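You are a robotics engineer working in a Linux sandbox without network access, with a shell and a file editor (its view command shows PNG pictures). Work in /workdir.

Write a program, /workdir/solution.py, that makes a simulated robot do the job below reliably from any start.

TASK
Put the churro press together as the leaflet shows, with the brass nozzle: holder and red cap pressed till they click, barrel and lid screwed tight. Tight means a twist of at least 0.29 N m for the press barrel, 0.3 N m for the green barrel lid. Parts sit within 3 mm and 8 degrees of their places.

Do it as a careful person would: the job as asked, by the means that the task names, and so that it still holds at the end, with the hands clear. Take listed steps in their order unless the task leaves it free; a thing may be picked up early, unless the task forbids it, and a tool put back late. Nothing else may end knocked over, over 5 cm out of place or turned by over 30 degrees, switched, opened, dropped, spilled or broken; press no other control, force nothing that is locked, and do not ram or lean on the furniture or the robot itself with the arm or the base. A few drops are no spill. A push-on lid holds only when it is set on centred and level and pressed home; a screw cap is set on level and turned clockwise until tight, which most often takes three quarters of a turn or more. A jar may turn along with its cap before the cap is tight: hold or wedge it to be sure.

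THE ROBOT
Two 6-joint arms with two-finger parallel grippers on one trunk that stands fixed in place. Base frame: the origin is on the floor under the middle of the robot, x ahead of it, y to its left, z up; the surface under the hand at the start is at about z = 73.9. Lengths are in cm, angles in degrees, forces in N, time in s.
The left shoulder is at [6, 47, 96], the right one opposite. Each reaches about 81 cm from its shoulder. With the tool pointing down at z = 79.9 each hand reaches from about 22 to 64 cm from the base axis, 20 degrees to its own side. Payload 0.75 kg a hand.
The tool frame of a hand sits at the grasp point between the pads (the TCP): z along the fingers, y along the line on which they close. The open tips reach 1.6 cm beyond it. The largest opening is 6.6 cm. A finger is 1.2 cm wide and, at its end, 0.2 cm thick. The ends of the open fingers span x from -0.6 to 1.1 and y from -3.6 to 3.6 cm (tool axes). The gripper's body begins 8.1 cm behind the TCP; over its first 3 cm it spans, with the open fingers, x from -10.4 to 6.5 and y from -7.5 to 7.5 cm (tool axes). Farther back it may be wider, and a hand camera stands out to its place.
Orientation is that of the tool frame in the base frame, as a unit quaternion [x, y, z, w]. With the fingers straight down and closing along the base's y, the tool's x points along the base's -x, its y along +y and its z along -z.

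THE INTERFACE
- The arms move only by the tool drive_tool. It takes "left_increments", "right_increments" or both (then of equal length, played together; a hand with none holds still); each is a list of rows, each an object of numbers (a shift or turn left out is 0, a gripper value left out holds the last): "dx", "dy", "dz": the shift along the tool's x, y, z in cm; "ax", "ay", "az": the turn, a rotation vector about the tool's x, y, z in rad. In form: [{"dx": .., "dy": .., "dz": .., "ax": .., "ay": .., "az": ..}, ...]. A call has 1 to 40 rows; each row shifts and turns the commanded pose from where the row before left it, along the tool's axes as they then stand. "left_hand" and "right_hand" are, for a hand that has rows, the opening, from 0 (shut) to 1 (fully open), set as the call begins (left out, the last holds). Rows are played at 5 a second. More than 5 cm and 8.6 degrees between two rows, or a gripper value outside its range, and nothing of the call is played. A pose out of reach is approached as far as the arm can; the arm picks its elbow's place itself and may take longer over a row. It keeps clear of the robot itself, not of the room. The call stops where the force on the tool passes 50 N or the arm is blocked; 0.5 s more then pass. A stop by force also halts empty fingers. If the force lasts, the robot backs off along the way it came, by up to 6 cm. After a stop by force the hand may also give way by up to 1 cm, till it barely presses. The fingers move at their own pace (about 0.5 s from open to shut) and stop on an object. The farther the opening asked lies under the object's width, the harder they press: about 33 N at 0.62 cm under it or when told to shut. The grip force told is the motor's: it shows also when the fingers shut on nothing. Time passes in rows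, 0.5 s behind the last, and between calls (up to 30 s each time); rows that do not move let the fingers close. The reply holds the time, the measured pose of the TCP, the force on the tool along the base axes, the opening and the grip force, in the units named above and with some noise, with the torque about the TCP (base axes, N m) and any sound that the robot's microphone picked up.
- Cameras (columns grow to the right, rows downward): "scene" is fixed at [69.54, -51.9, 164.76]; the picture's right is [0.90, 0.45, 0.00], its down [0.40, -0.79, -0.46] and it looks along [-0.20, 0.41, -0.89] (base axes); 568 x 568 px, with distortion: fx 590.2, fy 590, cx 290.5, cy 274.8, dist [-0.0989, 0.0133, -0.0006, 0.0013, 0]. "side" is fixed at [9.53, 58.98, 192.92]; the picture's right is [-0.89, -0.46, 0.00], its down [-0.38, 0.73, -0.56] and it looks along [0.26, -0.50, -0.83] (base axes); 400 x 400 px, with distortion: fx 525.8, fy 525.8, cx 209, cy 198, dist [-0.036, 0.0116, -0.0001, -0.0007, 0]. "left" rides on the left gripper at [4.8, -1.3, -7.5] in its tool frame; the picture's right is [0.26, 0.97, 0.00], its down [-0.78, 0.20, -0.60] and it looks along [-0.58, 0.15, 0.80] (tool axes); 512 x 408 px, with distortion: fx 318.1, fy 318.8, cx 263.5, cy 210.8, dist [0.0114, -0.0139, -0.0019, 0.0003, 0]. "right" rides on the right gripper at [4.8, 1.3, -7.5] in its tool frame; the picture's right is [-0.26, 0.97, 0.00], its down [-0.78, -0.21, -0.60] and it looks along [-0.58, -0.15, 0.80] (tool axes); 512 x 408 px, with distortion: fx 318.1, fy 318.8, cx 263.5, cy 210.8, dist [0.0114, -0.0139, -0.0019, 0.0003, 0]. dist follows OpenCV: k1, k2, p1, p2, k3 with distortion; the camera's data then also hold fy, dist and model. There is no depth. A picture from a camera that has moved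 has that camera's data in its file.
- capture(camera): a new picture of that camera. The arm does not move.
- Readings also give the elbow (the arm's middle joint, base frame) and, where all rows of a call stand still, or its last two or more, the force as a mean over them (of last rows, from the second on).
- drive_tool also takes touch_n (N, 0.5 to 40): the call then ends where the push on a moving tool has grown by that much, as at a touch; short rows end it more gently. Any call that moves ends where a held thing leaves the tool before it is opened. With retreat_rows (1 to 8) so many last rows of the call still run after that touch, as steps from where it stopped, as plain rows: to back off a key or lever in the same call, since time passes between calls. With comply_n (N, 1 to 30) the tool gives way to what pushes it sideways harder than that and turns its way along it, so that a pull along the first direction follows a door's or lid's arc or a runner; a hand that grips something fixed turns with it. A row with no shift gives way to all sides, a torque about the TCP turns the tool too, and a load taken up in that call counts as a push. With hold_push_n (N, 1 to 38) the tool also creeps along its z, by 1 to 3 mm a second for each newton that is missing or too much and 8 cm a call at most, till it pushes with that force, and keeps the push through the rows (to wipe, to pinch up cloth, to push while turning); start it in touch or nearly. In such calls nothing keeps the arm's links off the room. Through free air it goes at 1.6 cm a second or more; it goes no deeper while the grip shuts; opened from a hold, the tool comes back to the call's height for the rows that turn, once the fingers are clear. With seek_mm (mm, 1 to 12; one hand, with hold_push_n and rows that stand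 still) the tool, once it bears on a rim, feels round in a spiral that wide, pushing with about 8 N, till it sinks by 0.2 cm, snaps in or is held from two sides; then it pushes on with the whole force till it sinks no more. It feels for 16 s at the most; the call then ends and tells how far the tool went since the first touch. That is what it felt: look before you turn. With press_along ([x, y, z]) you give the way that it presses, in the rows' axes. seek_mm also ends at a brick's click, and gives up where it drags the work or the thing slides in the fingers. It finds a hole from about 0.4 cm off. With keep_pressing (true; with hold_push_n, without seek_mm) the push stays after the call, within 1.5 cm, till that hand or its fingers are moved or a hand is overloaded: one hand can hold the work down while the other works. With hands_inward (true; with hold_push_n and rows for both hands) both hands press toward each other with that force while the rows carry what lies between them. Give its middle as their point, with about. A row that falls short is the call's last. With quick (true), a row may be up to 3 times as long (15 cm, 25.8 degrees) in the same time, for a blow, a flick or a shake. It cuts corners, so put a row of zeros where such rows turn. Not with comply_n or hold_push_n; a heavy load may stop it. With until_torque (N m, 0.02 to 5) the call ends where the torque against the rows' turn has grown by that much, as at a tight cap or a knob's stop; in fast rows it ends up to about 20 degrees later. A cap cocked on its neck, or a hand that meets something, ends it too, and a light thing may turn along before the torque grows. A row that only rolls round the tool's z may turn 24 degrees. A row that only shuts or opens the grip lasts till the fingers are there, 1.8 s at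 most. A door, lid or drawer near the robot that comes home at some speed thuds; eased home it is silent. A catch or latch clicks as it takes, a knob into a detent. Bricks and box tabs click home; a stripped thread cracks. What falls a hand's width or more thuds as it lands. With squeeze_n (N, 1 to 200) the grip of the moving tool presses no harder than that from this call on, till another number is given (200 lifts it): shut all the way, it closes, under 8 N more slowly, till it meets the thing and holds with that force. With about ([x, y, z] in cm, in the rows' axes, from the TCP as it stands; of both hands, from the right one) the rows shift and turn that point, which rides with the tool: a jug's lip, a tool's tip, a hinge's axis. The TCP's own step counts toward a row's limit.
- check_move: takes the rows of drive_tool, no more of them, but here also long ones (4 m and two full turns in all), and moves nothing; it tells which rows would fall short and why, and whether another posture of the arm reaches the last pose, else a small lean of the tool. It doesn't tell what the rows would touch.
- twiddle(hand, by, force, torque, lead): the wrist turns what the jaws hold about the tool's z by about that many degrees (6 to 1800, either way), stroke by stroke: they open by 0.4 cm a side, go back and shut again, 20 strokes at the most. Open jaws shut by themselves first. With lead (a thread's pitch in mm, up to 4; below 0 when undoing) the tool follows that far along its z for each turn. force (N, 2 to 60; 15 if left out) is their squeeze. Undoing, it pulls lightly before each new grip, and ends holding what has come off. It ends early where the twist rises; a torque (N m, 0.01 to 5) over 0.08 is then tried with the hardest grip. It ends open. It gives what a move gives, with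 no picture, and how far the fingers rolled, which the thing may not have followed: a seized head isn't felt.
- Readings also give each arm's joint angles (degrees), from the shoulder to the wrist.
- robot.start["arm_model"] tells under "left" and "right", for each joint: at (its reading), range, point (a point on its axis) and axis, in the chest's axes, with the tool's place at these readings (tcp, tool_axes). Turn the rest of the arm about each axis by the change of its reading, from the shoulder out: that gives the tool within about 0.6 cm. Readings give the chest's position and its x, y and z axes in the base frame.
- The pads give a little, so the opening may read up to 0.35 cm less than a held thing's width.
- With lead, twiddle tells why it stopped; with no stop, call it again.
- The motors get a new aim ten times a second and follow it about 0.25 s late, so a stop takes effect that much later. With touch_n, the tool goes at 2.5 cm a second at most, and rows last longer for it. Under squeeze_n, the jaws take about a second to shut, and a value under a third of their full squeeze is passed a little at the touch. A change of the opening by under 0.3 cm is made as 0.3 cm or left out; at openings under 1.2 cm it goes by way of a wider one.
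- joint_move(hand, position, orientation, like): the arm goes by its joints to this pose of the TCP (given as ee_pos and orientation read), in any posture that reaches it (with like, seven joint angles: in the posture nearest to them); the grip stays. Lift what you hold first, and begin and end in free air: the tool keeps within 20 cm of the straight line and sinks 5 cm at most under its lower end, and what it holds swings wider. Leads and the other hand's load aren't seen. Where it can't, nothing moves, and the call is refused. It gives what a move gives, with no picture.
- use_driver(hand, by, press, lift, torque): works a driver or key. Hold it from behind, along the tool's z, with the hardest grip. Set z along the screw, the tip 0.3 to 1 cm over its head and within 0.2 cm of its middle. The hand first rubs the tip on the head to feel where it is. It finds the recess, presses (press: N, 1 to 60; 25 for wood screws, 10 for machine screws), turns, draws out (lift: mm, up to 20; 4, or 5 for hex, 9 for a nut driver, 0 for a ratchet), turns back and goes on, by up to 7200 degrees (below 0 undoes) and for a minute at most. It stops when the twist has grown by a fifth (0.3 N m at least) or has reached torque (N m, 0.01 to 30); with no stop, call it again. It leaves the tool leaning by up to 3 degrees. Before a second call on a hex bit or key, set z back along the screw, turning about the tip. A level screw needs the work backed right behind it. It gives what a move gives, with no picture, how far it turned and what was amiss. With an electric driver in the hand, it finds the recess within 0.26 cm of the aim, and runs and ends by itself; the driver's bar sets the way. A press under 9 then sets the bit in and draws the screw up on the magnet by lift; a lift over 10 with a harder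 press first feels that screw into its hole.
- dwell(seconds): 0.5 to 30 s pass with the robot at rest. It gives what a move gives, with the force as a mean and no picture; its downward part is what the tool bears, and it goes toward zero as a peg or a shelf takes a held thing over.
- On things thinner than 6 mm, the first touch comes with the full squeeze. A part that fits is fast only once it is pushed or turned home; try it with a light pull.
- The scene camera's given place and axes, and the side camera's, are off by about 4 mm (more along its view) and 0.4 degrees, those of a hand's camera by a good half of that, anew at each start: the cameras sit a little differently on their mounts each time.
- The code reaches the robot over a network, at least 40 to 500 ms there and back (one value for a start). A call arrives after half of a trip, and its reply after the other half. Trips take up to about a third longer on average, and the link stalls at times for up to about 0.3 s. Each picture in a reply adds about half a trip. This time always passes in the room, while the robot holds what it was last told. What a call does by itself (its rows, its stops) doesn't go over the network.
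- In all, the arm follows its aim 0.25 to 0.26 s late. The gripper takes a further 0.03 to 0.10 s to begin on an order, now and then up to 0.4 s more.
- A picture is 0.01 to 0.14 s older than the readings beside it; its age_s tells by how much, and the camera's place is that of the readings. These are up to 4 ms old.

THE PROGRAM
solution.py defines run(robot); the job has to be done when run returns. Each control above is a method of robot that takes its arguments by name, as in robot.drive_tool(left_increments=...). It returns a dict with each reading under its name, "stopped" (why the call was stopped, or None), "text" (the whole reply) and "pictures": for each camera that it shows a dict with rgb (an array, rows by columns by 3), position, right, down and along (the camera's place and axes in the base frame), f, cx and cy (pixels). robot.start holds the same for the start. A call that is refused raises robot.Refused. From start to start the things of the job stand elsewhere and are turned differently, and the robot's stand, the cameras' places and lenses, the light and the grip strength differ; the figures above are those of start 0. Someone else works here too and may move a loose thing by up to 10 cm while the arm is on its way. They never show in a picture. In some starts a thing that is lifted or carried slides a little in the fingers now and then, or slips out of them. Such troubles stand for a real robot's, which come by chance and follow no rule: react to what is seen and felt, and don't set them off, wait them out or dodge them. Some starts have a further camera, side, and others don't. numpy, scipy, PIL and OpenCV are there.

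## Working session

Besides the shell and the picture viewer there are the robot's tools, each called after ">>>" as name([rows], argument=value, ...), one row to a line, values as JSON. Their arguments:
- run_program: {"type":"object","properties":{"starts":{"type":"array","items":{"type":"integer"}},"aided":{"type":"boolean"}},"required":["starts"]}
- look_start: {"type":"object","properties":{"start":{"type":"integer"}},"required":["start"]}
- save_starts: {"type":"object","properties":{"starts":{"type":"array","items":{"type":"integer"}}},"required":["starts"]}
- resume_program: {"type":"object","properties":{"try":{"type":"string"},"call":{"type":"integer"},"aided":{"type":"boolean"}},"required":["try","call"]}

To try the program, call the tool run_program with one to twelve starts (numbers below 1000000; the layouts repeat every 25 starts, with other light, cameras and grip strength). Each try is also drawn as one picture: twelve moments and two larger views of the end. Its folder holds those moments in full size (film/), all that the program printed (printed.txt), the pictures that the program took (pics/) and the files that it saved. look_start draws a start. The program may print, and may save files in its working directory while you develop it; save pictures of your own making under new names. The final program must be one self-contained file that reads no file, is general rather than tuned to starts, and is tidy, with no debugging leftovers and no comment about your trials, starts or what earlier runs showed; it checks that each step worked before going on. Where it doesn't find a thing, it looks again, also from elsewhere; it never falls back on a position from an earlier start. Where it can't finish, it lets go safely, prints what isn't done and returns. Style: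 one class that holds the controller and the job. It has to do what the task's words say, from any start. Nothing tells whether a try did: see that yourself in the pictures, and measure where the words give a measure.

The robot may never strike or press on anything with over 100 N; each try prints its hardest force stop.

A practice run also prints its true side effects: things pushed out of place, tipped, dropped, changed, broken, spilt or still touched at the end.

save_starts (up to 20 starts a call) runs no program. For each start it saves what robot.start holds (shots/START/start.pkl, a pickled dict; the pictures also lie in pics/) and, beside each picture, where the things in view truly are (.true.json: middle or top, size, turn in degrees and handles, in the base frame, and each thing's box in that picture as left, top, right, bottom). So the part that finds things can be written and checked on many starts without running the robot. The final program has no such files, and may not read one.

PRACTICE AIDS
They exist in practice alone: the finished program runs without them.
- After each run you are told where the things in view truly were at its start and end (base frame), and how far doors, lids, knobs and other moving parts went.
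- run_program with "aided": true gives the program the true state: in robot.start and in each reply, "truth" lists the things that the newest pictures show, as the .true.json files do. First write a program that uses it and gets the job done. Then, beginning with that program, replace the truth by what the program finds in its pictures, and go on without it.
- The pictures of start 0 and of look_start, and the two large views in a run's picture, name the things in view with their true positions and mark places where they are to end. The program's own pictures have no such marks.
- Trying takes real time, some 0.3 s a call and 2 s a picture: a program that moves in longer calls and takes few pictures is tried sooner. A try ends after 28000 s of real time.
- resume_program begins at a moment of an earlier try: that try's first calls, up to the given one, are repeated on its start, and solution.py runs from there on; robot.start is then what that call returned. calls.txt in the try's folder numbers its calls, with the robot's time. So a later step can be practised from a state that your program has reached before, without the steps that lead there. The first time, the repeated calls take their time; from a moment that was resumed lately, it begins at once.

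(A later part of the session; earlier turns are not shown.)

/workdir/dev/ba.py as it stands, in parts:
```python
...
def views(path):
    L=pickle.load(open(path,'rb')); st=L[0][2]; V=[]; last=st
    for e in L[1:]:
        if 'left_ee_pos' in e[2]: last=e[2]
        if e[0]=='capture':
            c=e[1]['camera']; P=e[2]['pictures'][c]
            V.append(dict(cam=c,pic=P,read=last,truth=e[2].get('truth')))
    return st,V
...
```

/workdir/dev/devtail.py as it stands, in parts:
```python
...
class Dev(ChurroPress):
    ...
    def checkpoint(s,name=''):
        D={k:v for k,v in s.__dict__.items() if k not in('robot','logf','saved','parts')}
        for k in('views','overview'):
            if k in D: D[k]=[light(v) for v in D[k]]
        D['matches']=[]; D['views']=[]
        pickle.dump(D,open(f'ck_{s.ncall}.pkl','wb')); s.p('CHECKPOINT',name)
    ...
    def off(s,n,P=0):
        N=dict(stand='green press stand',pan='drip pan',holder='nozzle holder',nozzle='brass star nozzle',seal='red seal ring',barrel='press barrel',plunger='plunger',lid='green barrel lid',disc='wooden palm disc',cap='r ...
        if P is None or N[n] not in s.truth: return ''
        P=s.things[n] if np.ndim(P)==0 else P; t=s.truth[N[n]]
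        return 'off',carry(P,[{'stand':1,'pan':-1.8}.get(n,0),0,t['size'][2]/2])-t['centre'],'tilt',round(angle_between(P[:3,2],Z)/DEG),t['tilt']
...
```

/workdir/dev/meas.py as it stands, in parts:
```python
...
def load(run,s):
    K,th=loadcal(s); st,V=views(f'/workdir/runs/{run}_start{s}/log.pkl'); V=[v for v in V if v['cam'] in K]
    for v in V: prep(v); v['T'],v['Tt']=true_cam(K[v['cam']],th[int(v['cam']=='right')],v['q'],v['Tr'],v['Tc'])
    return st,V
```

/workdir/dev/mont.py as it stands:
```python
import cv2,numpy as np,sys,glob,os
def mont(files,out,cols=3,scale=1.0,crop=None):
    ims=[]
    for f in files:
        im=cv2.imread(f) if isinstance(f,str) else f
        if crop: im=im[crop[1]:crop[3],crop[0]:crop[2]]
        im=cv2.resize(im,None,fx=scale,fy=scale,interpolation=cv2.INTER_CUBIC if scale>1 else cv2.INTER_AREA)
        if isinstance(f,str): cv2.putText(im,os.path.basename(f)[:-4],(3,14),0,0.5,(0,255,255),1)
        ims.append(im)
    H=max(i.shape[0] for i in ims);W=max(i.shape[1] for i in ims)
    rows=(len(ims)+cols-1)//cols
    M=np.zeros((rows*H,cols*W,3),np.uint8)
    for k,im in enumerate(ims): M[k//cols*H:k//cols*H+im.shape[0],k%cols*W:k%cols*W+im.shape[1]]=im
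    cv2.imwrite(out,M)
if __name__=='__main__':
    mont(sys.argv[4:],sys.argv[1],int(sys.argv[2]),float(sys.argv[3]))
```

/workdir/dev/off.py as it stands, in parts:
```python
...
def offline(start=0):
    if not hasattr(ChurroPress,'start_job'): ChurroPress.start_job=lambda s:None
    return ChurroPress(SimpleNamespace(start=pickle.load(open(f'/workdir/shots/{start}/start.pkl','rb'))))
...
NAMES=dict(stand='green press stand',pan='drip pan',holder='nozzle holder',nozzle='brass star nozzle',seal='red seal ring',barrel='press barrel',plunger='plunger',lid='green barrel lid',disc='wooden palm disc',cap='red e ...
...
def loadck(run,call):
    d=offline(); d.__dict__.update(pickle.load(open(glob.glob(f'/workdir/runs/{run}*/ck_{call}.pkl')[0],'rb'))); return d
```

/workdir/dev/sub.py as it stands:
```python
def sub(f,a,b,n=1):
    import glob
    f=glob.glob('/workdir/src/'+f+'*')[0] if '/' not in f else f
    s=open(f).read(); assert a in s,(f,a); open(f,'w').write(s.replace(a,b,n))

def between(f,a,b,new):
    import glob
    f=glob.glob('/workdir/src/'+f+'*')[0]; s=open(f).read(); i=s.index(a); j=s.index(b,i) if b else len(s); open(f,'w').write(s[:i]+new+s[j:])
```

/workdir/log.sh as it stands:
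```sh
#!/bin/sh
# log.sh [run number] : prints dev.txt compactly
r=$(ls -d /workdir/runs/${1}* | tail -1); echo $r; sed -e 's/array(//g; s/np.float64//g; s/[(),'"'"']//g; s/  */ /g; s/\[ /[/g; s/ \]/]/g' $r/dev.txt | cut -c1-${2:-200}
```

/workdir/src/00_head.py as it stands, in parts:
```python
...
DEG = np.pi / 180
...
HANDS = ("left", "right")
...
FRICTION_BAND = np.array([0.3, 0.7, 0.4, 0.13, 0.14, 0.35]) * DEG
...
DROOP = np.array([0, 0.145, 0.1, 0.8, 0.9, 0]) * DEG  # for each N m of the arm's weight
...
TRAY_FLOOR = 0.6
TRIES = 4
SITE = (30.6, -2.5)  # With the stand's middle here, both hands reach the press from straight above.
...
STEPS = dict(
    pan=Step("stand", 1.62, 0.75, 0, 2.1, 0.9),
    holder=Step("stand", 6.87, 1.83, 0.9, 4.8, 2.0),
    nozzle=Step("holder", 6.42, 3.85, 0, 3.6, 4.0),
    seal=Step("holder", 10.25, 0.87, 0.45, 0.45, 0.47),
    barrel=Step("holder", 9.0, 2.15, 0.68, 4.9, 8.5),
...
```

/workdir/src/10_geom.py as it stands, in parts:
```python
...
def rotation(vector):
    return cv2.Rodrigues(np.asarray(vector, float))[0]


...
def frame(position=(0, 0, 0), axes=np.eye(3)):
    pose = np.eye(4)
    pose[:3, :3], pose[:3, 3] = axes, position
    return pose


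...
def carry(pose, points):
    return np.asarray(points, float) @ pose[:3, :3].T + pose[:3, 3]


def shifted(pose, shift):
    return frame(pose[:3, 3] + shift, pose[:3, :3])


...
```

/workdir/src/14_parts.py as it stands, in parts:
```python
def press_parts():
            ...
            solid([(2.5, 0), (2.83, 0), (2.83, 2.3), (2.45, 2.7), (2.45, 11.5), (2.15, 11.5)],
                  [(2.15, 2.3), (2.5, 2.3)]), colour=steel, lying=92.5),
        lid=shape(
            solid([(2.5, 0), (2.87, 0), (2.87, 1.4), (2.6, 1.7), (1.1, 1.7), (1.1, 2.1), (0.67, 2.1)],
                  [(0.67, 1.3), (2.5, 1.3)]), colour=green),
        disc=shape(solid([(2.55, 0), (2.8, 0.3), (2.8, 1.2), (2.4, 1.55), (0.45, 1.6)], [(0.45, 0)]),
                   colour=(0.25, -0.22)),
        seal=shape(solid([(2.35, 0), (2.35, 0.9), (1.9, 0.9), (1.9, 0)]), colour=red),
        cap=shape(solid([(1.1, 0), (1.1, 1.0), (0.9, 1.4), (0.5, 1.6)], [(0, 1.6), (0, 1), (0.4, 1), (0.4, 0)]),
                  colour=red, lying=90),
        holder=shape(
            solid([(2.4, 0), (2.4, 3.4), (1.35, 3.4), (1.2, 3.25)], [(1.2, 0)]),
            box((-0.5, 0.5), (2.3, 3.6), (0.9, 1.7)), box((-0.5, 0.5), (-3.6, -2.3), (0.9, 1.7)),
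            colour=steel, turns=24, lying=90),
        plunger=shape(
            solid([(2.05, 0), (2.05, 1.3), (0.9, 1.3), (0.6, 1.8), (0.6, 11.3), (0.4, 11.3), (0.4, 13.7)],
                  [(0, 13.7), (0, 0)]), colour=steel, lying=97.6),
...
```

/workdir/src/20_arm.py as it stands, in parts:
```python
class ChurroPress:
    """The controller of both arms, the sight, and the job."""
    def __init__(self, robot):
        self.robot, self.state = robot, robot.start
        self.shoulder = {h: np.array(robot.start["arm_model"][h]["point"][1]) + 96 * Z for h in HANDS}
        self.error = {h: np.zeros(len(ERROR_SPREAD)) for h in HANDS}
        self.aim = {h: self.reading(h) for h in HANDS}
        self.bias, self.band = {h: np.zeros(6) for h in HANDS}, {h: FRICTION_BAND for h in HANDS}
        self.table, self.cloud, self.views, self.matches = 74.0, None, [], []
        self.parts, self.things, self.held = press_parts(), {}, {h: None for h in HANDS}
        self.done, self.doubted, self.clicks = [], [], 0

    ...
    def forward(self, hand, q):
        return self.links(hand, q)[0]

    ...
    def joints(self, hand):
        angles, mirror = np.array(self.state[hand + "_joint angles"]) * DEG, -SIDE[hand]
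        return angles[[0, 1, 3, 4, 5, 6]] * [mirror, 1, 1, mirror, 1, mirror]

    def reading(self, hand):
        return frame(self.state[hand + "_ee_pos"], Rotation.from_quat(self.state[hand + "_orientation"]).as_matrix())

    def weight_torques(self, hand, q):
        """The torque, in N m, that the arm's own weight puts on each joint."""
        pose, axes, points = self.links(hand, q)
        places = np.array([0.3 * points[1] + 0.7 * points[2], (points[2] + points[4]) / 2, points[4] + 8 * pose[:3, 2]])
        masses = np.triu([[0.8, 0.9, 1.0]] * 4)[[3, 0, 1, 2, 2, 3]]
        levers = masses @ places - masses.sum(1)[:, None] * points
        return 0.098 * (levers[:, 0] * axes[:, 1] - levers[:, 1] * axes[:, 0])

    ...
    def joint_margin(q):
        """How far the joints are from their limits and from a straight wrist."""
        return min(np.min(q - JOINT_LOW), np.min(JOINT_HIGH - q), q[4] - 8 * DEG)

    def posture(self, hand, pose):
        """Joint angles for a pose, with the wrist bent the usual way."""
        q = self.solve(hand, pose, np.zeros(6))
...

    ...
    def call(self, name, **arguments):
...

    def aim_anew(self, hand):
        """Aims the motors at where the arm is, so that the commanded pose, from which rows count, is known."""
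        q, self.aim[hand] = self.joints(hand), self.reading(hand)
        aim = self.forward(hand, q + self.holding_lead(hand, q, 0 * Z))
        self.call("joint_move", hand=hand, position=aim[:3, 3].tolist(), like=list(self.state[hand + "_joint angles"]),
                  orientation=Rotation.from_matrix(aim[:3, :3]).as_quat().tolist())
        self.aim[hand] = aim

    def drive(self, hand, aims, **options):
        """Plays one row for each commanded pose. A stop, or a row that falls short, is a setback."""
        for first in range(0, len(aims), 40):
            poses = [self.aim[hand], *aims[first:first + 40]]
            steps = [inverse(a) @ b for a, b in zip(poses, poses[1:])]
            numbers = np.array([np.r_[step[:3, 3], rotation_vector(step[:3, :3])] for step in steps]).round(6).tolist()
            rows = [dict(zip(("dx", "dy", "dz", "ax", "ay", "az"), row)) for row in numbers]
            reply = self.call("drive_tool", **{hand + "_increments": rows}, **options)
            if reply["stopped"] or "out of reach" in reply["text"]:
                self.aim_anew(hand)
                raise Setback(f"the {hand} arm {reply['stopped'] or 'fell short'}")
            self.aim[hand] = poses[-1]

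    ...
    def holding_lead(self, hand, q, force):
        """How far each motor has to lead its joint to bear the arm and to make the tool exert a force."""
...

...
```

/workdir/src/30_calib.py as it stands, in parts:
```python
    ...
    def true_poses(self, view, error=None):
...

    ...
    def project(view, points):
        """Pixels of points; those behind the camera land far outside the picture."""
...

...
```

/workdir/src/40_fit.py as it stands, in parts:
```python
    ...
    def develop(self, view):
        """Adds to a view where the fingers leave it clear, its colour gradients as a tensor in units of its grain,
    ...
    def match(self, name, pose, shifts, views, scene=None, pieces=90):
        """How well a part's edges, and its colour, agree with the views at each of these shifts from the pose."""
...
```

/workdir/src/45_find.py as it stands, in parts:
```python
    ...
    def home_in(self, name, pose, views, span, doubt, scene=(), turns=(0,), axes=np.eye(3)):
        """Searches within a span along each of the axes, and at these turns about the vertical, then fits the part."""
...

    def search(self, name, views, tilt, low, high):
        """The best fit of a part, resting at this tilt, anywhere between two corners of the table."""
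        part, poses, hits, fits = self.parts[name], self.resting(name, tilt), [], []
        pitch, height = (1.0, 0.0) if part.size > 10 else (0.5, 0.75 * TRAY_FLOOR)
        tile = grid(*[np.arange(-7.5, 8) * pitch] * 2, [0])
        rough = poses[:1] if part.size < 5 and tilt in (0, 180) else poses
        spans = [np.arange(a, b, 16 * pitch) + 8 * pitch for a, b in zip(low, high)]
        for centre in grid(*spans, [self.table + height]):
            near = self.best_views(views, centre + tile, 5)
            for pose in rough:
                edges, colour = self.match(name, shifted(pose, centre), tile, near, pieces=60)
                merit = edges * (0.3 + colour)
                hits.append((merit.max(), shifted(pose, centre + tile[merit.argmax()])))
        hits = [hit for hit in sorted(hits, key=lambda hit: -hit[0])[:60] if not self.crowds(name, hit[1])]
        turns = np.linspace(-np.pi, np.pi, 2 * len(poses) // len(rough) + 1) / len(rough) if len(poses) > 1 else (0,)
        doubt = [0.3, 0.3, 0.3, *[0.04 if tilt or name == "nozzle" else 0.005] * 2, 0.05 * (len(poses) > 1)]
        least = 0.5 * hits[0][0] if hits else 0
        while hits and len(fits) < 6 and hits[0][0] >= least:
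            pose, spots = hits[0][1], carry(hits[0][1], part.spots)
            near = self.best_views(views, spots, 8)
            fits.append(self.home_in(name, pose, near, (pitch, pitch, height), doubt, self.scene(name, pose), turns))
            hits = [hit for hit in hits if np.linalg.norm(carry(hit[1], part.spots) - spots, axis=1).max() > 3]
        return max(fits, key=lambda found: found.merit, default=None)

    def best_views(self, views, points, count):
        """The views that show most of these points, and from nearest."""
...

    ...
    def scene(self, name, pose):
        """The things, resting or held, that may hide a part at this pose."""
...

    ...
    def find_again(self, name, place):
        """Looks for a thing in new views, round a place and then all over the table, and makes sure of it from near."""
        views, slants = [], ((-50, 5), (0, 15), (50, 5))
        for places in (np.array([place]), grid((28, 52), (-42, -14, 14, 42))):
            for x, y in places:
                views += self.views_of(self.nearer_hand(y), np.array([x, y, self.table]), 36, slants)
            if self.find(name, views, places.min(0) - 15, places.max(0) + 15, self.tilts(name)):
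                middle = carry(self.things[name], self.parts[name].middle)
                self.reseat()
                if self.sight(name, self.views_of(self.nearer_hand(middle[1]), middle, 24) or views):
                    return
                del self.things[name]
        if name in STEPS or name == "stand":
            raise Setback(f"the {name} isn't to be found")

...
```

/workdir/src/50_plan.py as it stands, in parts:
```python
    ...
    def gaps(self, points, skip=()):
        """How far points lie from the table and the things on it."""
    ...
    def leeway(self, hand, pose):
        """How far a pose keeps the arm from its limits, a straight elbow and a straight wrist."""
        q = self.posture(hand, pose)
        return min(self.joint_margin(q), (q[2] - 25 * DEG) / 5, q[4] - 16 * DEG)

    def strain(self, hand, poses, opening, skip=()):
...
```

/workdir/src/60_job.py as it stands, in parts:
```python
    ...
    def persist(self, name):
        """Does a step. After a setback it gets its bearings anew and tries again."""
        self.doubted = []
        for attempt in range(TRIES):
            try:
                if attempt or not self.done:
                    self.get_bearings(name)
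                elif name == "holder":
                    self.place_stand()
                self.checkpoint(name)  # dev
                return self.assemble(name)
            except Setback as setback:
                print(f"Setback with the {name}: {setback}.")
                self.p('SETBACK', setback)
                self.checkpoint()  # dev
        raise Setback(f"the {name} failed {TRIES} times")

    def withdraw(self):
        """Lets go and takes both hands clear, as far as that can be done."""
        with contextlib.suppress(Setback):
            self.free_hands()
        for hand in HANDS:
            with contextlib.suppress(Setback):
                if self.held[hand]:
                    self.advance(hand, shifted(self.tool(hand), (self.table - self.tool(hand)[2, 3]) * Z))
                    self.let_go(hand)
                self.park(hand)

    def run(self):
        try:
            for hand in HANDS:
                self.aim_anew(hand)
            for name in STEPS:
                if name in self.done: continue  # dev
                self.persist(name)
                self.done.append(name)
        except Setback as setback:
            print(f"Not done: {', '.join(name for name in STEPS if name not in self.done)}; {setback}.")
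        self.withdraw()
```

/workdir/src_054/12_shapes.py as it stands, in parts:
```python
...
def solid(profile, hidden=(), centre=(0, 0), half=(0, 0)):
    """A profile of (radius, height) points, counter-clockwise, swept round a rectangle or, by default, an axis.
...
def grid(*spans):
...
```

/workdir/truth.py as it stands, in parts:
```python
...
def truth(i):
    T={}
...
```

```bash
cd /workdir && cat > dev/sync.py <<'EOF'
exec(open('/workdir/dev/off.py').read())
for run in sys.argv[1:]:
  RAW,st=pickle.load(open(f'runs/{run}/raw.pkl','rb')); d=ChurroPress(SimpleNamespace(start=st))
  for h in HANDS:
    R=[r for r in RAW if r['hand']==h]
    S=[(r,nx) for r,nx in zip(R,R[1:]) if 'view_from' in r['by'] and 'survey' in r['by']]
    G=[]
    for r,nx in S:
        exp=d.forward(h,r['q']-DROOP*d.weight_torques(h,r['q'])+r['way']*FRICTION_BAND)
        if not G or r['n']>G[-1][0]+25: G.append([r['n']])
        G[-1].append((nx['aim']-exp)[:3,3])
    print(run,h[0],' '.join(f"{g[0]}:{np.mean(g[1:],0).round(1)}" for g in G))
EOF
python3 dev/sync.py 057_start111 057_start112 057_start123 056_start101 056_start105 057_start107 | sed 's/  */ /g'
```

```text
057_start111 l 7:[-0. -0.1 0. ] 124:[ 0.1 -0. 0. ] 199:[ 0. -0.1 0. ] 391:[-0. 0.1 -0. ] 538:[-0. 0.1 -0. ] 649:[ 0. -0. 0.] 764:[ 0.1 -0.1 0.2] 923:[ 0. -0.1 0.2] 1053:[-0.1 -0.2 0.2] 1397:[-0.1 -0.2 0.2] 1489:[-0.2 -0.3 0.2] 1559:[-0.2 -0.3 0.2]
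057_start111 r 26:[ 0.1 0. -0.1] 143:[ 0.1 -0.1 -0. ] 218:[-0.1 -0.5 -0.2] 410:[-0.1 -0.5 -0.3] 557:[-0. -0.4 -0.2] 668:[-0.1 -0.8 -0.2] 781:[-0.1 -0.8 -0.2] 942:[-0.1 -0.9 -0.1] 1072:[-0.1 -0.9 -0.2] 1416:[-0.1 -0.8 -0.4] 1508:[-0.2 -0.7 -0.4] 1578:[-0.2 -0.8 -0.3]
057_start112 l 7:[ 0. 0. -0.1] 120:[-0. -0. -0.1] 282:[-0.1 0.1 -0. ] 453:[0. 0.1 0.1] 665:[ 0.1 -0. 0. ] 887:[-0.1 -0. 0. ] 1019:[-0.1 -0.1 -0. ] 1332:[-0.1 -0.1 0. ] 1460:[-0.1 -0.1 -0. ] 1748:[-0.1 -0.3 -0.1] 1871:[-0.1 -0.3 -0.1] 2072:[-0.1 -0.3 -0. ] 2284:[-0.1 -0.4 0. ]
057_start112 r 26:[0.1 0. 0. ] 139:[ 0.1 -0. -0.1] 301:[ 0.1 -0.2 -0.1] 472:[ 0.1 -0.3 -0.1] 684:[ 0.1 -0.2 -0.1] 906:[ 0.1 -0.3 -0.1] 1038:[ 0. -0.3 -0.1] 1351:[ 0.1 -0.5 -0.3] 1479:[ 0.2 -0.4 -0.2] 1767:[ 0.2 -0.5 -0.5] 1890:[ 0.3 -0.4 -0.5] 2091:[ 0.3 -0.3 -0.4] 2303:[ 0.3 -0.3 -0.6]
057_start123 l 7:[ 0. 0. -0.] 125:[ 0. 0. -0.1] 312:[-0.2 0.3 -0. ] 463:[-0.2 0.3 0. ] 576:[-0.2 0.4 0.2] 653:[-0.3 0.4 0.1] 772:[-0.4 0.5 0.1] 1068:[-0.4 0.5 0.1] 1235:[-0.3 0.5 0.1] 1521:[-0.2 0.6 0. ] 1640:[-0.3 0.5 -0. ]
057_start123 r 26:[0.1 0. 0. ] 144:[ 0. 0. -0.] 331:[0. 0. 0.] 482:[0.1 0. 0. ] 595:[ 0.1 0. -0. ] 672:[ 0.1 0. -0. ] 791:[0. 0. 0.1] 1087:[ 0. -0.2 -0.1] 1254:[ 0. -0.1 -0. ] 1540:[ 0.1 -0.2 0. ] 1659:[ 0.2 -0.1 -0. ]
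056_start101 l 7:[ 0. -0. 0.] 871:[-0. 0. -0.]
056_start101 r 26:[0. 0. 0.] 890:[ 0.1 0.1 -0.5]
056_start105 l 7:[ 0. -0. -0.] 312:[-0.2 -0.2 -0. ] 813:[-0.2 -0.1 0.1]
056_start105 r 26:[ 0.1 -0. 0.1] 331:[ 0. -0.1 0.1] 832:[-0.1 -0.1 -0. ]
057_start107 l 7:[ 0. -0. 0.1] 50:[ 0.1 -0. 0. ] 154:[-0.1 -0. -0. ] 302:[-0.1 -0. 0.1] 409:[-0.1 -0. 0.1] 558:[ 0. -0.1 0.1] 657:[0.5 1.1 0.6] 756:[0.8 1.7 0.8]
057_start107 r 26:[ 0. -0. -0.] 69:[ 0. -0. -0.1] 173:[ 0.1 -0. 0. ] 321:[ 0.1 -0.2 -0. ] 428:[ 0.2 -0.1 0. ] 577:[ 0.2 -0.2 0.2] 676:[ 0.2 -0.2 0.1] 775:[ 0.2 -0.2 0.1]
```

```bash
cd /workdir && python3 - <<'EOF'
exec(open('/workdir/dev/off.py').read())
RAW,st=pickle.load(open(f'runs/057_start107/raw.pkl','rb')); d=ChurroPress(SimpleNamespace(start=st))
h='left'; R=[r for r in RAW if r['hand']==h]
for r,nx in zip(R,R[1:]):
    if 572<r['n']<660 and r['way'] is not None:
        exp=d.forward(h,r['q']-DROOP*d.weight_torques(h,r['q'])+r['way']*FRICTION_BAND)
        print(r['n'],r['read'][:3,3].round(),(r['q']/DEG).round(),(nx['aim']-exp)[:3,3].round(1),r['F'][:3].round())
EOF
./log.sh 057_start107 | grep ">>" | cut -c1-200 | head; for r in 056_start101 056_start102 056_start104 056_start106; do awk '$1>60 && $1<260' runs/$r/moves.txt | awk 'NR%25==0' | sed 's/.*\] [01] \[/[/' | cut -d']' -f1; done
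```

```text
574 [33. 15. 96.] [-46.   5. 104.  -9.  58.  60.] [ 0. -0. -0.] [ 6. -8.  0.]
576 [ 27.  36. 104.] [-26. -24. 117.  -2.  87.  36.] [-0. -0.  0.] [ 6. -3.  3.]
596 [45. 33. 99.] [-17.  10.  90.  -6.  78.  59.] [ 0.  -0.   0.3] [-9.  2. -2.]
598 [36. 28. 97.] [-33.  -7. 117.  -0.  56.  -8.] [-0.1 -0.1 -0. ] [ 7. -3.  2.]
600 [42. 17. 99.] [-41.  22.  73.   3.  84. -66.] [ 0.1 -0.1  0. ] [-9.  8. -3.]
602 [ 26.  36. 104.] [-26. -24. 117.  -2.  87.  36.] [ 0.  -0.1 -0. ] [ 5. -4.  3.]
616 [27. 25. 99.] [-41.  -9. 115.  -7.  74.  64.] [-0.  -0.2  0.4] [-5.  5. -2.]
618 [17. 25. 97.] [-64. -28. 136.   1.  58. -12.] [-0.2 -0.1 -0.1] [ 4. -5.  3.]
620 [17. 12. 99.] [-74.   1. 102.   3.  76. -72.] [-0.  -0.3  0.3] [-0.  8. -3.]
622 [20. 49. 99.] [ 19. -42. 139.  -7.  83.  80.] [-0.1 -0.   0.1] [ 5. -1.  2.]
624 [13. 42. 97.] [-56. -68. 152.   9.  86. -43.] [-0.3 -0.2  0. ] [ 4. -1.  3.]
626 [21. 33. 99.] [-47. -27. 130.   4.  78. -86.] [0.2 0.2 0.5] [-4.  4. -3.]
628 [ 26.  36. 104.] [-28. -22. 116.  -1.  88.  36.] [-0.   0.5  0.5] [-5.  1. -4.]
642 [ 47.  24. 100.] [-27.  22.  72.  -6.  84.  57.] [0.5 1.3 0.7] [-11.   4.  -4.]
644 [37. 20. 97.] [-41.   4. 104.  -0.  57.  -8.] [0.6 0.9 0.6] [ 8. -6. -0.]
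646 [42.  8. 99.] [-48.  36.  49.   3.  93. -65.] [1.2 1.1 0.8] [-11.  13.  -4.]
648 [ 44.  49. 100.] [ 5.  3. 99. -6. 76. 60.] [-0.7  1.2  0. ] [10.  0.  1.]
650 [37. 40. 97.] [-13. -14. 124.   1.  56. -10.] [-0.3  0.8  0. ] [ 8. -0. -0.]
652 [46. 32. 99.] [-21.  14.  85.   3.  80. -68.] [0.2 1.3 0.6] [-8.  5. -3.]
656 [ 26.  36. 104.] [-27. -24. 118.  -2.  87.  37.] [0.  0.6 0.1] [ 6. -4.  3.]
657 [ 40.  36. 105.] [-17.  -3.  96.  -0.  83. -30.] [-0.2  1.   0.6] [-8.  2. -4.]
659 [ 51.  34. 104.] [ -9.  21.  67. -16.  90. -77.] [0.  1.6 0.4] [-12.   2.  -5.]
[143 322s] >> drive_tool {left_hand: 0.3924242424242424} [heard: thud]
[398 825s] >> drive_tool {right_hand: 0.7727272727272727} [heard: thud]
[518 1061s] >> drive_tool {} [heard: snap]
[547 1108s] >> drive_tool {left_hand: 0.603030303030303} [heard: thud]
[ 0.04  0.1  -0.19 -0.08  0.04 -0.05
[ 0.1  -0.28 -0.17 -0.09 -0.02  0.01
[-0.06  0.09  0.07  0.12 -0.14 -0.16
[ 0.1  -0.   -0.35  0.22  0.17 -0.21
[ 0.1   0.08  0.02  0.04 -0.03  0.07
[-0.16  0.07  0.    0.04 -0.1  -0.15
[-0.07 -0.07  0.25  0.02 -0.22 -0.19
```

```bash
cd /workdir && python3 - <<'EOF'
exec(open('/workdir/dev/sub.py').read())
between('20','    def aim_anew(self, hand):','    def drive(','''    def aim_anew(self):
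        """Aims the motors at where the arms are, so that the commanded poses, from which rows count, are known."""
        for hand in HANDS:
            q, self.bias[hand] = self.joints(hand), np.zeros(6)
            aim = self.forward(hand, q + self.holding_lead(hand, q, 0 * Z))
            position, orientation = aim[:3, 3].tolist(), Rotation.from_matrix(aim[:3, :3]).as_quat().tolist()
            with contextlib.suppress(Setback):
                self.call("joint_move", hand=hand, position=position, orientation=orientation,
                          like=list(self.state[hand + "_joint angles"]))
                self.aim[hand] = aim

''')
sub('20',"""                self.aim_anew(hand)
                raise""","""                self.aim = {h: self.reading(h) for h in HANDS}
                self.aim_anew()
                raise""")
sub('20',"""            self.aim_anew(hand)
            self.follow""","""            self.aim_anew()
            self.follow""")
sub('60',"""        try:
            for hand in HANDS:
                self.aim_anew(hand)
""","""        self.aim_anew()
        try:
""")
sub('60',"""                self.checkpoint(name)  # dev
""","""                self.checkpoint(name)  # dev
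                self.aim_anew()
""")
sub('00',"TRIES = 4","TRIES = 6")
sub('50','''        """How far a pose keeps the arm from its limits, a straight elbow and a straight wrist."""
        q = self.posture(hand, pose)
        return min(self.joint_margin(q), (q[2] - 25 * DEG) / 5, q[4] - 16 * DEG)
''','''        """How far a pose keeps the arm from its limits, a straight elbow, a straight wrist and its own shoulder."""
        q, reach = self.posture(hand, pose), np.linalg.norm(pose[:2, 3] - self.shoulder[hand][:2])
        return min(self.joint_margin(q), (q[2] - 25 * DEG) / 5, q[4] - 16 * DEG, (reach - 17) / 10)
''')
sub('45',"grid((28, 52), (-42, -14, 14, 42))","grid((32, 54), (-39, -13, 13, 39))")
sub('45',"""            near = self.best_views(views, centre + tile, 5)
            for pose in rough:
                edges, colour = self.match(name, shifted(pose, centre), tile, near, pieces=60)
                merit = edges * (0.3 + colour)
                hits.append((merit.max(), shifted(pose, centre + tile[merit.argmax()])))
""","""            near = self.best_views(views, centre + tile, 5)
            shifts = np.vstack([tile, self.ledges(centre + tile) - centre]) if name in STEPS else tile
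            for pose in rough:
                edges, colour = self.match(name, shifted(pose, centre), shifts, near, pieces=60)
                merit = edges * (0.3 + colour)
                hits.append((merit.max(), shifted(pose, centre + shifts[merit.argmax()])))
""")
sub('45',"""    def search(self""",'''    def ledges(self, points):
        """The places over these points where a part could rest on the stand's base or on the nozzles' block."""
        rises, skip = np.arange(0, 5, 0.3)[:, None] * Z, set(self.things) - {"stand", "left_tray"}
        tops = ((self.gaps(points[:, None] + rises, skip) < 0.15)[..., None] * rises).max(1)
        return (points + tops)[tops[:, 2] > 1]

    def search(self''')
EOF
grep -n "aim_anew" src/*.py dev/*.py | cut -c1-100; ls dev; ls runs | grep -E "^012" | wc -l; cat dev/insp.py | head -30
```

```text
src/20_arm.py:105:    def aim_anew(self):
src/20_arm.py:126:                self.aim_anew()
src/20_arm.py:172:            self.aim_anew()
src/60_job.py:444:                self.aim_anew()
src/60_job.py:464:        self.aim_anew()
dev/x_a.py:2:    for h in HANDS: d.aim_anew(h)
dev/x_c.py:2:    for h in HANDS: d.aim_anew(h)
dev/x_f.py:2:    for h in HANDS: d.aim_anew(h)
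align.py
ba.py
base.py
cal.py
cal0.pkl
cal18.pkl
cal7.pkl
crop.py
devtail.py
e1.py
e10.py
e11.py
e12.py
e13.py
e14.py
e15.py
e16.py
e17.py
e18.py
e19.py
e2.py
e20.py
e21.py
e22.py
e23.py
e24.py
e25.py
e26.py
e27.py
e3.py
e4.py
e5.py
e6.py
e7.py
e8.py
e9.py
errfit.py
findtest.py
full.py
insp.py
kin.py
lagfit.py
lagfit2.py
lagfit3.py
lagfit4.py
leads.py
lying.py
meas.py
merits.py
mkthings.py
mont.py
moved.py
movestat.py
mv.py
noz.py
nozcol.py
off.py
panaim.py
panhist.py
parkoff.py
plantest.py
prof.py
raw.py
rawq.py
still.py
sub.py
sync.py
vw.py
x_a.py
x_b.py
x_body.py
x_c.py
x_d.py
x_drag.py
x_drop.py
x_f.py
x_jm.py
x_pan.py
x_r.py
10
exec(open('/workdir/dev/off.py').read())
import re,time
for run in sorted(sum((glob.glob(f'/workdir/runs/{a}*/views.pkl') for a in sys.argv[2:]),[])):
    run=run[:-10]; V,M=pickle.load(open(run+'/views.pkl','rb')); cks=sorted(int(f.split('_')[-1][:-4]) for f in glob.glob(run+'/ck_*'))
    for l in open(run+'/dev.txt'):
        m=re.match(r'\[(\d+) \d+s\] inspect (\w+) (\d)',l)
        if not m or (sys.argv[1]!='all' and m[2] not in sys.argv[1].split(',')): continue
        n,name,k=int(m[1]),m[2],int(m[3]); ck=[c for c in cks if c>=n] or cks[-1:]
        d=loadck(run.split('/')[-1],ck[0]); views=[v for v in V if v.n<=n][-k:]
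        for v in views: d.develop(v)
        seat=d.things[name]=d.seat(name); part=d.parts[name]; t=time.time()
        found=d.home_in(name,shifted(seat,.5*Z),views,(.6,.6,.8),[0.3, 0.3, 0.3, 0.02, 0.02, 0.05 * (part.turns > 1)],d.scene(name,seat))
        print(run.split('/')[-1],n,'true',views[-1].truth[NAMES[name]]['tilt'],'level %.0f'%(angle_between(found.pose[:3,2],Z)/DEG),end=' '); d.allow_lean(name,found,views)
        for v in views: del v.tensor,v.waves,v.chroma
```

```bash
cd /workdir && cat > dev/tilts.py <<'EOF'
exec(open('/workdir/dev/off.py').read())
import re,time
names=sys.argv[1].split(',')
for run in sorted(sum((glob.glob(f'/workdir/runs/{a}*/views.pkl') for a in sys.argv[2:]),[])):
    run=run[:-10]; V,M=pickle.load(open(run+'/views.pkl','rb')); cks=sorted(int(f.split('_')[-1][:-4]) for f in glob.glob(run+'/ck_*')); seen={}
    for l in open(run+'/dev.txt'):
        m=re.match(r'\[(\d+) \d+s\] find stand',l)
        if not m: continue
        n=int(m[1]); views=[v for v in V if v.n<=n][-18:]; ck=[c for c in cks if c>=n] or cks[-1:]
        d=loadck(run.split('/')[-1],ck[0]); dev=False
        for name in names:
            t=views[-1].truth[NAMES[name]]
            if name in d.done or np.linalg.norm(seen.get(name,0)-np.array(t['centre']))<1: continue
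            seen[name]=np.array(t['centre'])
            if not dev:
                for v in views: v.camera,v.tool=d.true_poses(v); d.develop(v)
                dev=True
            d.things.pop(name,None); c=np.array(t['centre'][:2]); out=[]
            for tilt in (0,d.parts[name].lying,180):
                if tilt is None: continue
                f=d.search(name,views,tilt,c-[16,16],c+[15,15])
                out.append(f'{f.merit:.2f} {f.score:.2f} ={f.merit*f.score:.2f} d{np.linalg.norm(carry(f.pose,d.parts[name].middle)-t["centre"]):.0f}' if f else '-')
            print(run.split('/')[-1],n,name,t['tilt'],' | '.join(out),flush=True)
        if dev:
            for v in views: del v.tensor,v.waves,v.chroma
EOF
(timeout 560 python3 dev/tilts.py cap 057 056 054 046 > /tmp/t1.txt 2>&1 &) ; timeout 560 python3 dev/tilts.py nozzle 057 056 054 > /tmp/t2.txt 2>&1; cat /tmp/t1.txt /tmp/t2.txt
```

```text
046_start78 44 cap 0 0.42 0.63 =0.26 d0 | 0.26 0.43 =0.11 d0 | 0.45 0.66 =0.29 d1
046_start80 44 cap 0 0.33 0.61 =0.20 d1 | 0.15 0.35 =0.05 d1 | 0.35 0.65 =0.22 d1
046_start81 44 cap 0 0.38 0.57 =0.22 d1 | 0.26 0.46 =0.12 d1 | 0.38 0.59 =0.23 d1
046_start94 44 cap 0 0.46 0.55 =0.25 d0 | 0.30 0.40 =0.12 d0 | 0.49 0.61 =0.30 d0
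046_start98 44 cap 0 0.41 0.65 =0.26 d1 | 0.28 0.47 =0.13 d1 | 0.40 0.69 =0.28 d1
054_start116 44 cap 0 0.44 0.49 =0.21 d0 | 0.28 0.38 =0.11 d1 | 0.45 0.61 =0.27 d1
054_start117 44 cap 0 0.34 0.60 =0.21 d0 | 0.26 0.40 =0.10 d0 | 0.37 0.63 =0.23 d1
054_start118 44 cap 0 0.44 0.49 =0.21 d0 | 0.32 0.40 =0.13 d0 | 0.48 0.55 =0.26 d1
054_start121 44 cap 0 0.35 0.61 =0.21 d1 | 0.19 0.40 =0.08 d0 | 0.36 0.63 =0.23 d1
054_start124 44 cap 0 0.48 0.57 =0.27 d1 | 0.33 0.41 =0.14 d1 | 0.47 0.59 =0.28 d1
056_start101 44 cap 0 0.54 0.56 =0.30 d1 | 0.38 0.41 =0.16 d0 | 0.57 0.64 =0.37 d1
056_start102 44 cap 0 0.42 0.62 =0.26 d1 | 0.30 0.46 =0.14 d1 | 0.41 0.63 =0.26 d1
056_start104 44 cap 0 0.48 0.62 =0.30 d0 | 0.30 0.44 =0.13 d0 | 0.53 0.69 =0.36 d1
056_start105 44 cap 0 0.43 0.57 =0.25 d1 | 0.31 0.42 =0.13 d1 | 0.41 0.61 =0.25 d1
056_start106 44 cap 0 0.37 0.62 =0.23 d1 | 0.17 0.39 =0.07 d1 | 0.35 0.62 =0.22 d1
057_start107 44 cap 0 0.46 0.51 =0.24 d0 | 0.37 0.40 =0.15 d1 | 0.53 0.62 =0.32 d1
057_start107 339 cap 0 0.50 0.51 =0.25 d1 | 0.37 0.39 =0.14 d1 | 0.55 0.62 =0.34 d1
057_start111 44 cap 0 0.44 0.51 =0.22 d0 | 0.29 0.37 =0.11 d0 | 0.46 0.55 =0.25 d1
057_start112 44 cap 0 0.49 0.52 =0.25 d1 | 0.30 0.40 =0.12 d1 | 0.50 0.56 =0.28 d1
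057_start112 1908 cap 180 0.44 0.50 =0.22 d1 | 0.37 0.47 =0.18 d0 | 0.51 0.62 =0.32 d1
057_start112 2109 cap 180 0.35 0.46 =0.16 d0 | 0.25 0.40 =0.10 d0 | 0.35 0.58 =0.20 d1
057_start123 44 cap 0 0.42 0.58 =0.25 d1 | 0.28 0.44 =0.13 d1 | 0.42 0.63 =0.27 d1
057_start123 1677 cap 90 0.15 0.30 =0.05 d1 | 0.22 0.46 =0.10 d1 | 0.13 0.31 =0.04 d1
054_start116 44 nozzle 0 0.42 0.44 =0.18 d1 | 0.13 0.24 =0.03 d9 | 0.08 0.15 =0.01 d20
054_start117 44 nozzle 0 0.44 0.42 =0.19 d1 | 0.20 0.32 =0.06 d7 | 0.11 0.25 =0.03 d6
054_start118 44 nozzle 0 0.56 0.51 =0.29 d0 | 0.22 0.28 =0.06 d16 | 0.10 0.16 =0.02 d14
054_start121 44 nozzle 0 0.51 0.55 =0.28 d0 | 0.16 0.30 =0.05 d14 | 0.07 0.31 =0.02 d14
054_start124 44 nozzle 5 0.33 0.41 =0.13 d1 | 0.15 0.27 =0.04 d13 | 0.06 0.27 =0.02 d20
056_start101 44 nozzle 6 0.49 0.45 =0.22 d1 | 0.28 0.34 =0.10 d8 | 0.11 0.38 =0.04 d4
056_start102 44 nozzle 6 0.38 0.45 =0.17 d1 | 0.21 0.22 =0.04 d17 | 0.07 0.29 =0.02 d20
056_start104 44 nozzle 0 0.57 0.53 =0.30 d0 | 0.20 0.27 =0.05 d11 | 0.08 0.32 =0.02 d8
056_start105 44 nozzle 0 0.55 0.55 =0.30 d0 | 0.21 0.28 =0.06 d14 | 0.07 0.30 =0.02 d12
056_start106 44 nozzle 0 0.42 0.42 =0.17 d2 | 0.22 0.26 =0.06 d19 | 0.07 0.16 =0.01 d15
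057_start107 44 nozzle 0 0.63 0.55 =0.35 d1 | 0.22 0.28 =0.06 d21 | 0.41 0.42 =0.17 d3
057_start107 595 nozzle 0 0.55 0.50 =0.28 d0 | 0.22 0.32 =0.07 d7 | 0.09 0.20 =0.02 d3
057_start111 44 nozzle 0 0.55 0.52 =0.28 d0 | 0.24 0.27 =0.07 d12 | 0.09 0.16 =0.01 d1
057_start111 575 nozzle 77 0.06 0.15 =0.01 d2 | 0.42 0.44 =0.18 d0 | 0.12 0.20 =0.02 d2
057_start111 686 nozzle 77 0.08 0.20 =0.02 d1 | 0.32 0.43 =0.14 d0 | 0.13 0.22 =0.03 d1
057_start111 799 nozzle 77 0.09 0.15 =0.01 d6 | 0.36 0.44 =0.16 d0 | 0.10 0.18 =0.02 d2
057_start112 44 nozzle 0 0.39 0.42 =0.16 d1 | 0.27 0.31 =0.08 d21 | 0.06 0.14 =0.01 d9
057_start112 490 nozzle 0 0.43 0.42 =0.18 d1 | 0.21 0.29 =0.06 d21 | 0.09 0.20 =0.02 d1
057_start112 702 nozzle 0 0.50 0.56 =0.28 d1 | 0.20 0.35 =0.07 d3 | 0.12 0.23 =0.03 d2
057_start123 44 nozzle 6 0.40 0.40 =0.16 d1 | 0.13 0.21 =0.03 d13 | 0.11 0.21 =0.02 d3
```

```bash
cd /workdir && cat > dev/capv.py <<'EOF'
exec(open('/workdir/dev/off.py').read())
import re
ims=[]
for run,k in (('057_start112',0),('057_start112',1),('057_start123',1),('056_start101',0)):
    V,M=pickle.load(open(f'runs/{run}/views.pkl','rb')); L=open(f'runs/{run}/dev.txt').read()
    n=int(re.findall(r'\[(\d+) \d+s\] TAKE cap',L)[k]); i=max(j for j,v in enumerate(V) if v.n<=n)
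    d=offline(); d.table=M['table']; d.error=M['error']
    for v in (V[i-2],V[i],V[i+1],V[-2] if k==0 or '123' in run else V[i+4]):
        c=np.array(v.truth['red end cap']['centre']); px=d.project(v,c[None])[0]; s=np.linalg.norm(v.camera[:3,3]-c)/318*75
        A=np.array([[s,0,150-s*px[0]],[0,s,150-s*px[1]]]); im=cv2.warpAffine(v.rgb[...,::-1],A,(300,300),flags=cv2.INTER_CUBIC)
        ims.append(np.clip(255*(im/255.)**.7,0,255).astype(np.uint8))
cv2.imwrite('pics/a.png',np.vstack([np.hstack(ims[i:i+4]) for i in range(0,16,4)]))
EOF
python3 dev/capv.py
```

```text
(no output)
```

View /workdir/pics/a.png

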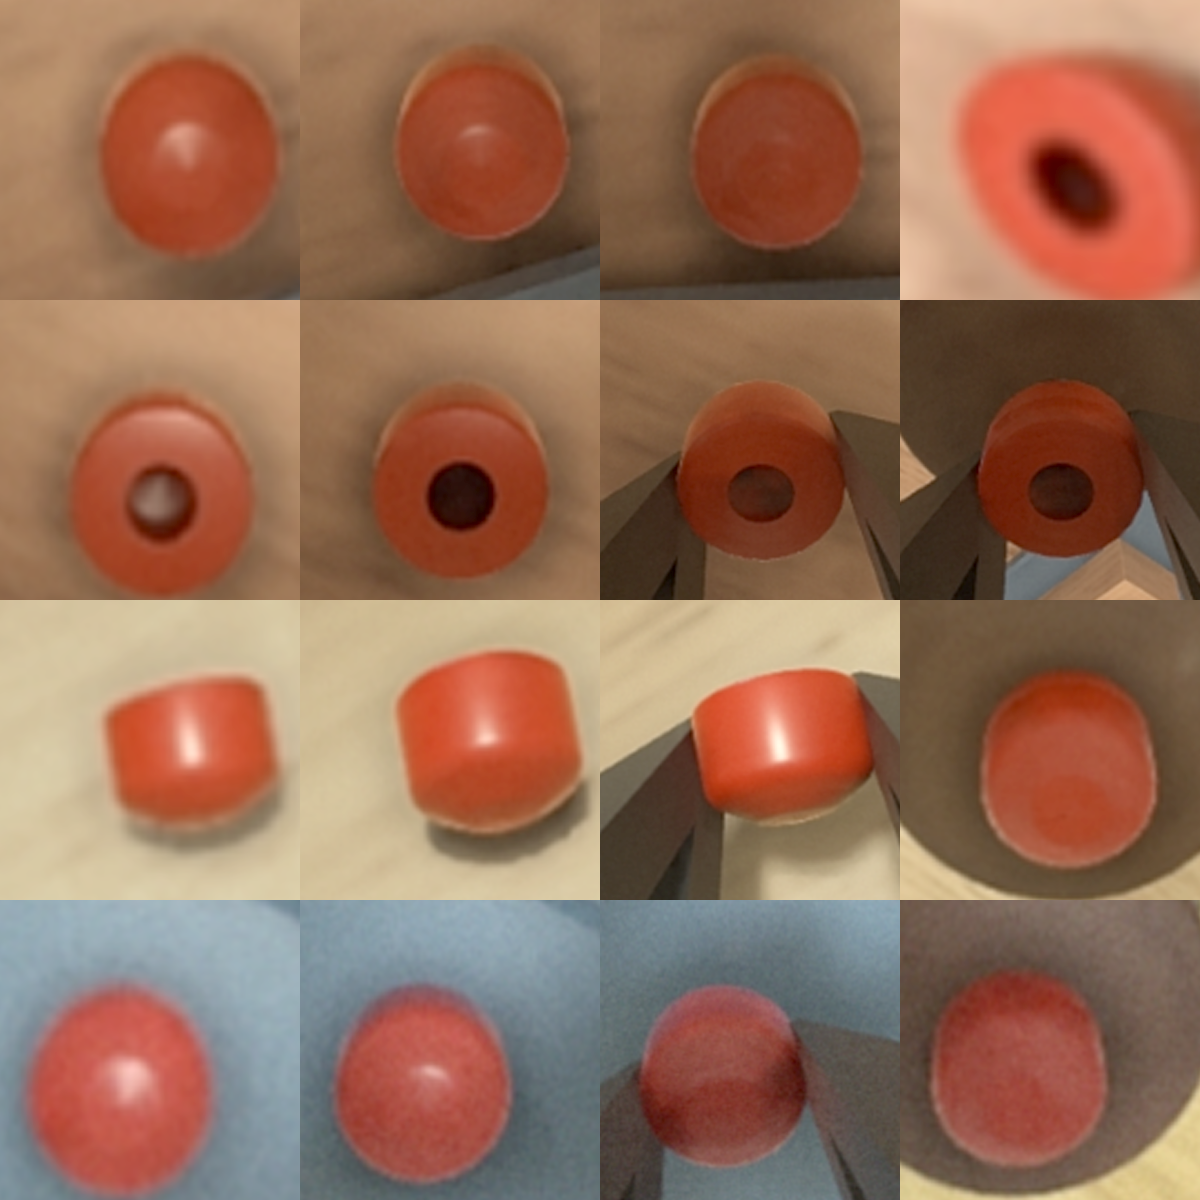

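```bash
cd /workdir && python3 - <<'EOF'
exec(open('/workdir/dev/sub.py').read())
sub('14',"""solid([(1.1, 0), (1.1, 1.0), (0.9, 1.4), (0.5, 1.6)], [(0, 1.6), (0, 1), (0.4, 1), (0.4, 0)]),""","""solid([(0.4, 0), (1.1, 0), (1.1, 1.15), (1.01, 1.32), (0.55, 1.6)], [(0, 1.6), (0, 1), (0.4, 1)]),""")
EOF
(timeout 560 python3 dev/tilts.py cap 057 056 054 046 045 040 > /tmp/t1.txt 2>&1 &) ; timeout 560 python3 dev/tilts.py holder,lid,disc 057_start112 056_start101 054_start117 > /tmp/t2.txt 2>&1; sleep 20; cat /tmp/t1.txt /tmp/t2.txt
```

```text
040_start55 42 cap 0 0.40 0.69 =0.28 d1 | 0.19 0.43 =0.08 d1 | 0.33 0.59 =0.19 d1
040_start60 42 cap 0 0.43 0.59 =0.25 d0 | 0.23 0.36 =0.08 d0 | 0.32 0.51 =0.16 d0
040_start61 42 cap 0 0.69 0.67 =0.46 d0 | 0.36 0.36 =0.13 d0 | 0.53 0.55 =0.29 d1
040_start62 42 cap 0 0.61 0.64 =0.39 d0 | 0.39 0.37 =0.14 d0 | 0.48 0.52 =0.25 d1
040_start64 42 cap 0 0.54 0.66 =0.35 d0 | 0.32 0.43 =0.14 d0 | 0.46 0.53 =0.24 d1
040_start65 42 cap 0 0.49 0.65 =0.32 d0 | 0.24 0.34 =0.08 d0 | 0.43 0.56 =0.24 d1
040_start67 42 cap 0 0.42 0.67 =0.28 d1 | 0.13 0.28 =0.04 d1 | 0.36 0.57 =0.21 d1
040_start68 42 cap 0 0.59 0.68 =0.40 d0 | 0.27 0.36 =0.10 d0 | 0.49 0.56 =0.27 d0
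040_start70 42 cap 0 0.51 0.73 =0.37 d0 | 0.22 0.35 =0.08 d0 | 0.44 0.62 =0.27 d1
040_start72 42 cap 0 0.50 0.64 =0.32 d0 | 0.23 0.33 =0.08 d0 | 0.41 0.51 =0.21 d1
054_start117 44 holder 0 0.56 0.60 =0.34 d1 | 0.27 0.30 =0.08 d11 | 0.48 0.52 =0.25 d1
054_start117 44 lid 0 0.63 0.59 =0.37 d1 | 0.60 0.53 =0.32 d0
054_start117 44 disc 0 0.70 0.60 =0.42 d1 | 0.74 0.61 =0.46 d1
056_start101 44 holder 0 0.60 0.57 =0.34 d1 | 0.16 0.20 =0.03 d1 | 0.51 0.48 =0.25 d1
056_start101 44 lid 0 0.69 0.57 =0.39 d1 | 0.68 0.54 =0.37 d1
056_start101 44 disc 0 0.73 0.60 =0.44 d1 | 0.76 0.62 =0.48 d1
056_start101 908 disc 0 0.78 0.60 =0.47 d1 | 0.82 0.65 =0.53 d1
057_start112 44 holder 0 0.59 0.58 =0.34 d1 | 0.21 0.28 =0.06 d15 | 0.51 0.50 =0.25 d1
057_start112 44 lid 0 0.62 0.56 =0.35 d1 | 0.64 0.54 =0.34 d1
057_start112 44 disc 0 0.70 0.59 =0.41 d1 | 0.76 0.60 =0.45 d1
057_start112 1785 disc 0 0.76 0.64 =0.49 d1 | 0.81 0.66 =0.53 d1
```

```bash
sleep 100; tail -n +11 /tmp/t1.txt | awk '{print $1,$2,$4,$7,$12,$17}' | column -c 160; pgrep -f tilts.py
```

```text
21835
21838bash: column: command not found
```

```bash
while pgrep -f "dev/tilts.py" >/dev/null && [ $((n=n+1)) -lt 40 ]; do sleep 10; done; tail -n +11 /tmp/t1.txt | awk '{printf "%s %s t%s %s %s %s; ", substr($1,10),$2,$4,$7,$12,$17}'
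```

```text
16 44 t0 =0.42 =0.15 =0.26; 53 44 t0 =0.39 =0.13 =0.27; 60 44 t0 =0.27 =0.07 =0.20; 67 44 t0 =0.30 =0.03 =0.21; 68 44 t0 =0.41 =0.10 =0.27; 78 44 t0 =0.35 =0.14 =0.25; 80 44 t0 =0.27 =0.04 =0.19; 81 44 t0 =0.26 =0.11 =0.19; 94 44 t0 =0.35 =0.09 =0.23; 98 44 t0 =0.35 =0.06 =0.24; 116 44 t0 =0.29 =0.11 =0.19; 117 44 t0 =0.30 =0.08 =0.20; 118 44 t0 =0.28 =0.09 =0.20; 121 44 t0 =0.28 =0.04 =0.21; 124 44 t0 =0.37 =0.10 =0.22; 101 44 t0 =0.44 =0.18 =0.26; 102 44 t0 =0.36 =0.07 =0.22; 104 44 t0 =0.39 =0.15 =0.28; 105 44 t0 =0.33 =0.08 =0.21; 106 44 t0 =0.27 =0.10 =0.19; 107 44 t0 =0.37 =0.16 =0.26; 107 339 t0 =0.39 =0.13 =0.25; 111 44 t0 =0.29 =0.09 =0.19; 112 44 t0 =0.34 =0.09 =0.22; 112 1908 t180 =0.31 =0.18 =0.29; 112 2109 t180 =0.20 =0.11 =0.17; 123 44 t0 =0.33 =0.08 =0.23; 123 1677 t90 =0.06 =0.10 =0.03; 
```

```bash
cd /workdir && cat > dev/flip.py <<'EOF'
exec(open('/workdir/dev/off.py').read())
import re
names=sys.argv[1].split(','); res={}
for run in sorted(sum((glob.glob(f'/workdir/runs/{a}*/views.pkl') for a in sys.argv[2:]),[])):
    run=run[:-10]; V,M=pickle.load(open(run+'/views.pkl','rb')); cks=sorted(int(f.split('_')[-1][:-4]) for f in glob.glob(run+'/ck_*'))
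    for m in re.finditer(r'\[(\d+) \d+s\] TAKE (\w+)',open(run+'/dev.txt').read()):
        n,name=int(m[1]),m[2]
        if name not in names or not [c for c in cks if c<=n]: continue
        d=loadck(run.split('/')[-1],[c for c in cks if c<=n][-1]); d.verbose=0; v=[v for v in V if v.n<=n][-1]; d.develop(v)
        t=v.truth[NAMES[name]]; part=d.parts[name]; pose=d.things[name]
        if np.linalg.norm(carry(pose,part.middle)-t['centre'])>1.5: continue
        lying=abs(pose[2,2])<.7; tilt=.04 if lying else .004; doubt=[.5,.5,.15,tilt,tilt,.05*(lying or part.turns>1)]
        F=[d.home_in(name,p,[v],(1,1,0),doubt,d.scene(name,pose)) for p in (pose,pose@frame(2*part.middle[2]*Z,rotation(np.pi*Y)))]
        res.setdefault((name,round(t['tilt']/90)*90),[]).append(f'{F[0].score:.2f}/{F[1].score/F[0].score:.2f}')
for k,v in res.items(): print(k,' '.join(v))
EOF
python3 dev/flip.py cap,holder,lid,disc 057 056 054 046 045
```

```text
('holder', 0) 0.68/0.97 0.65/0.89 0.67/0.91 0.62/0.85 0.67/0.87 0.61/1.02 0.63/0.98 0.65/0.95 0.72/0.97 0.65/0.86 0.64/0.93 0.68/0.94 0.64/0.95 0.68/0.87 0.69/0.89 0.65/0.98 0.65/0.97 0.67/0.88 0.65/0.89 0.68/0.98 0.68/0.97 0.68/0.90 0.72/0.90
('lid', 0) 0.51/0.70 0.51/0.76 0.59/0.74 0.44/0.71 0.53/0.73 0.44/0.83 0.57/0.69 0.51/0.75 0.49/0.67 0.51/0.74 0.57/0.71 0.48/0.66 0.48/0.67 0.52/0.72 0.53/0.72 0.51/0.78 0.51/0.80
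('disc', 0) 0.47/1.08 0.48/1.13 0.53/0.98 0.38/1.07 0.48/0.99 0.42/1.17 0.50/1.00 0.47/1.13 0.48/1.03 0.40/1.16 0.50/0.93 0.51/1.14 0.47/1.09 0.42/1.05 0.47/1.12 0.47/1.11 0.51/1.02 0.42/1.25
('cap', 0) 0.59/0.63 0.65/0.60 0.77/0.65 0.79/0.76 0.73/0.49 0.66/0.62 0.89/0.74 0.78/0.77 0.75/0.75 0.67/0.57 0.76/0.73 0.64/0.75 0.82/0.73 0.69/0.83 0.66/0.55
('cap', 180) 0.72/0.97 0.82/0.91
('cap', 90) 0.83/0.60
```

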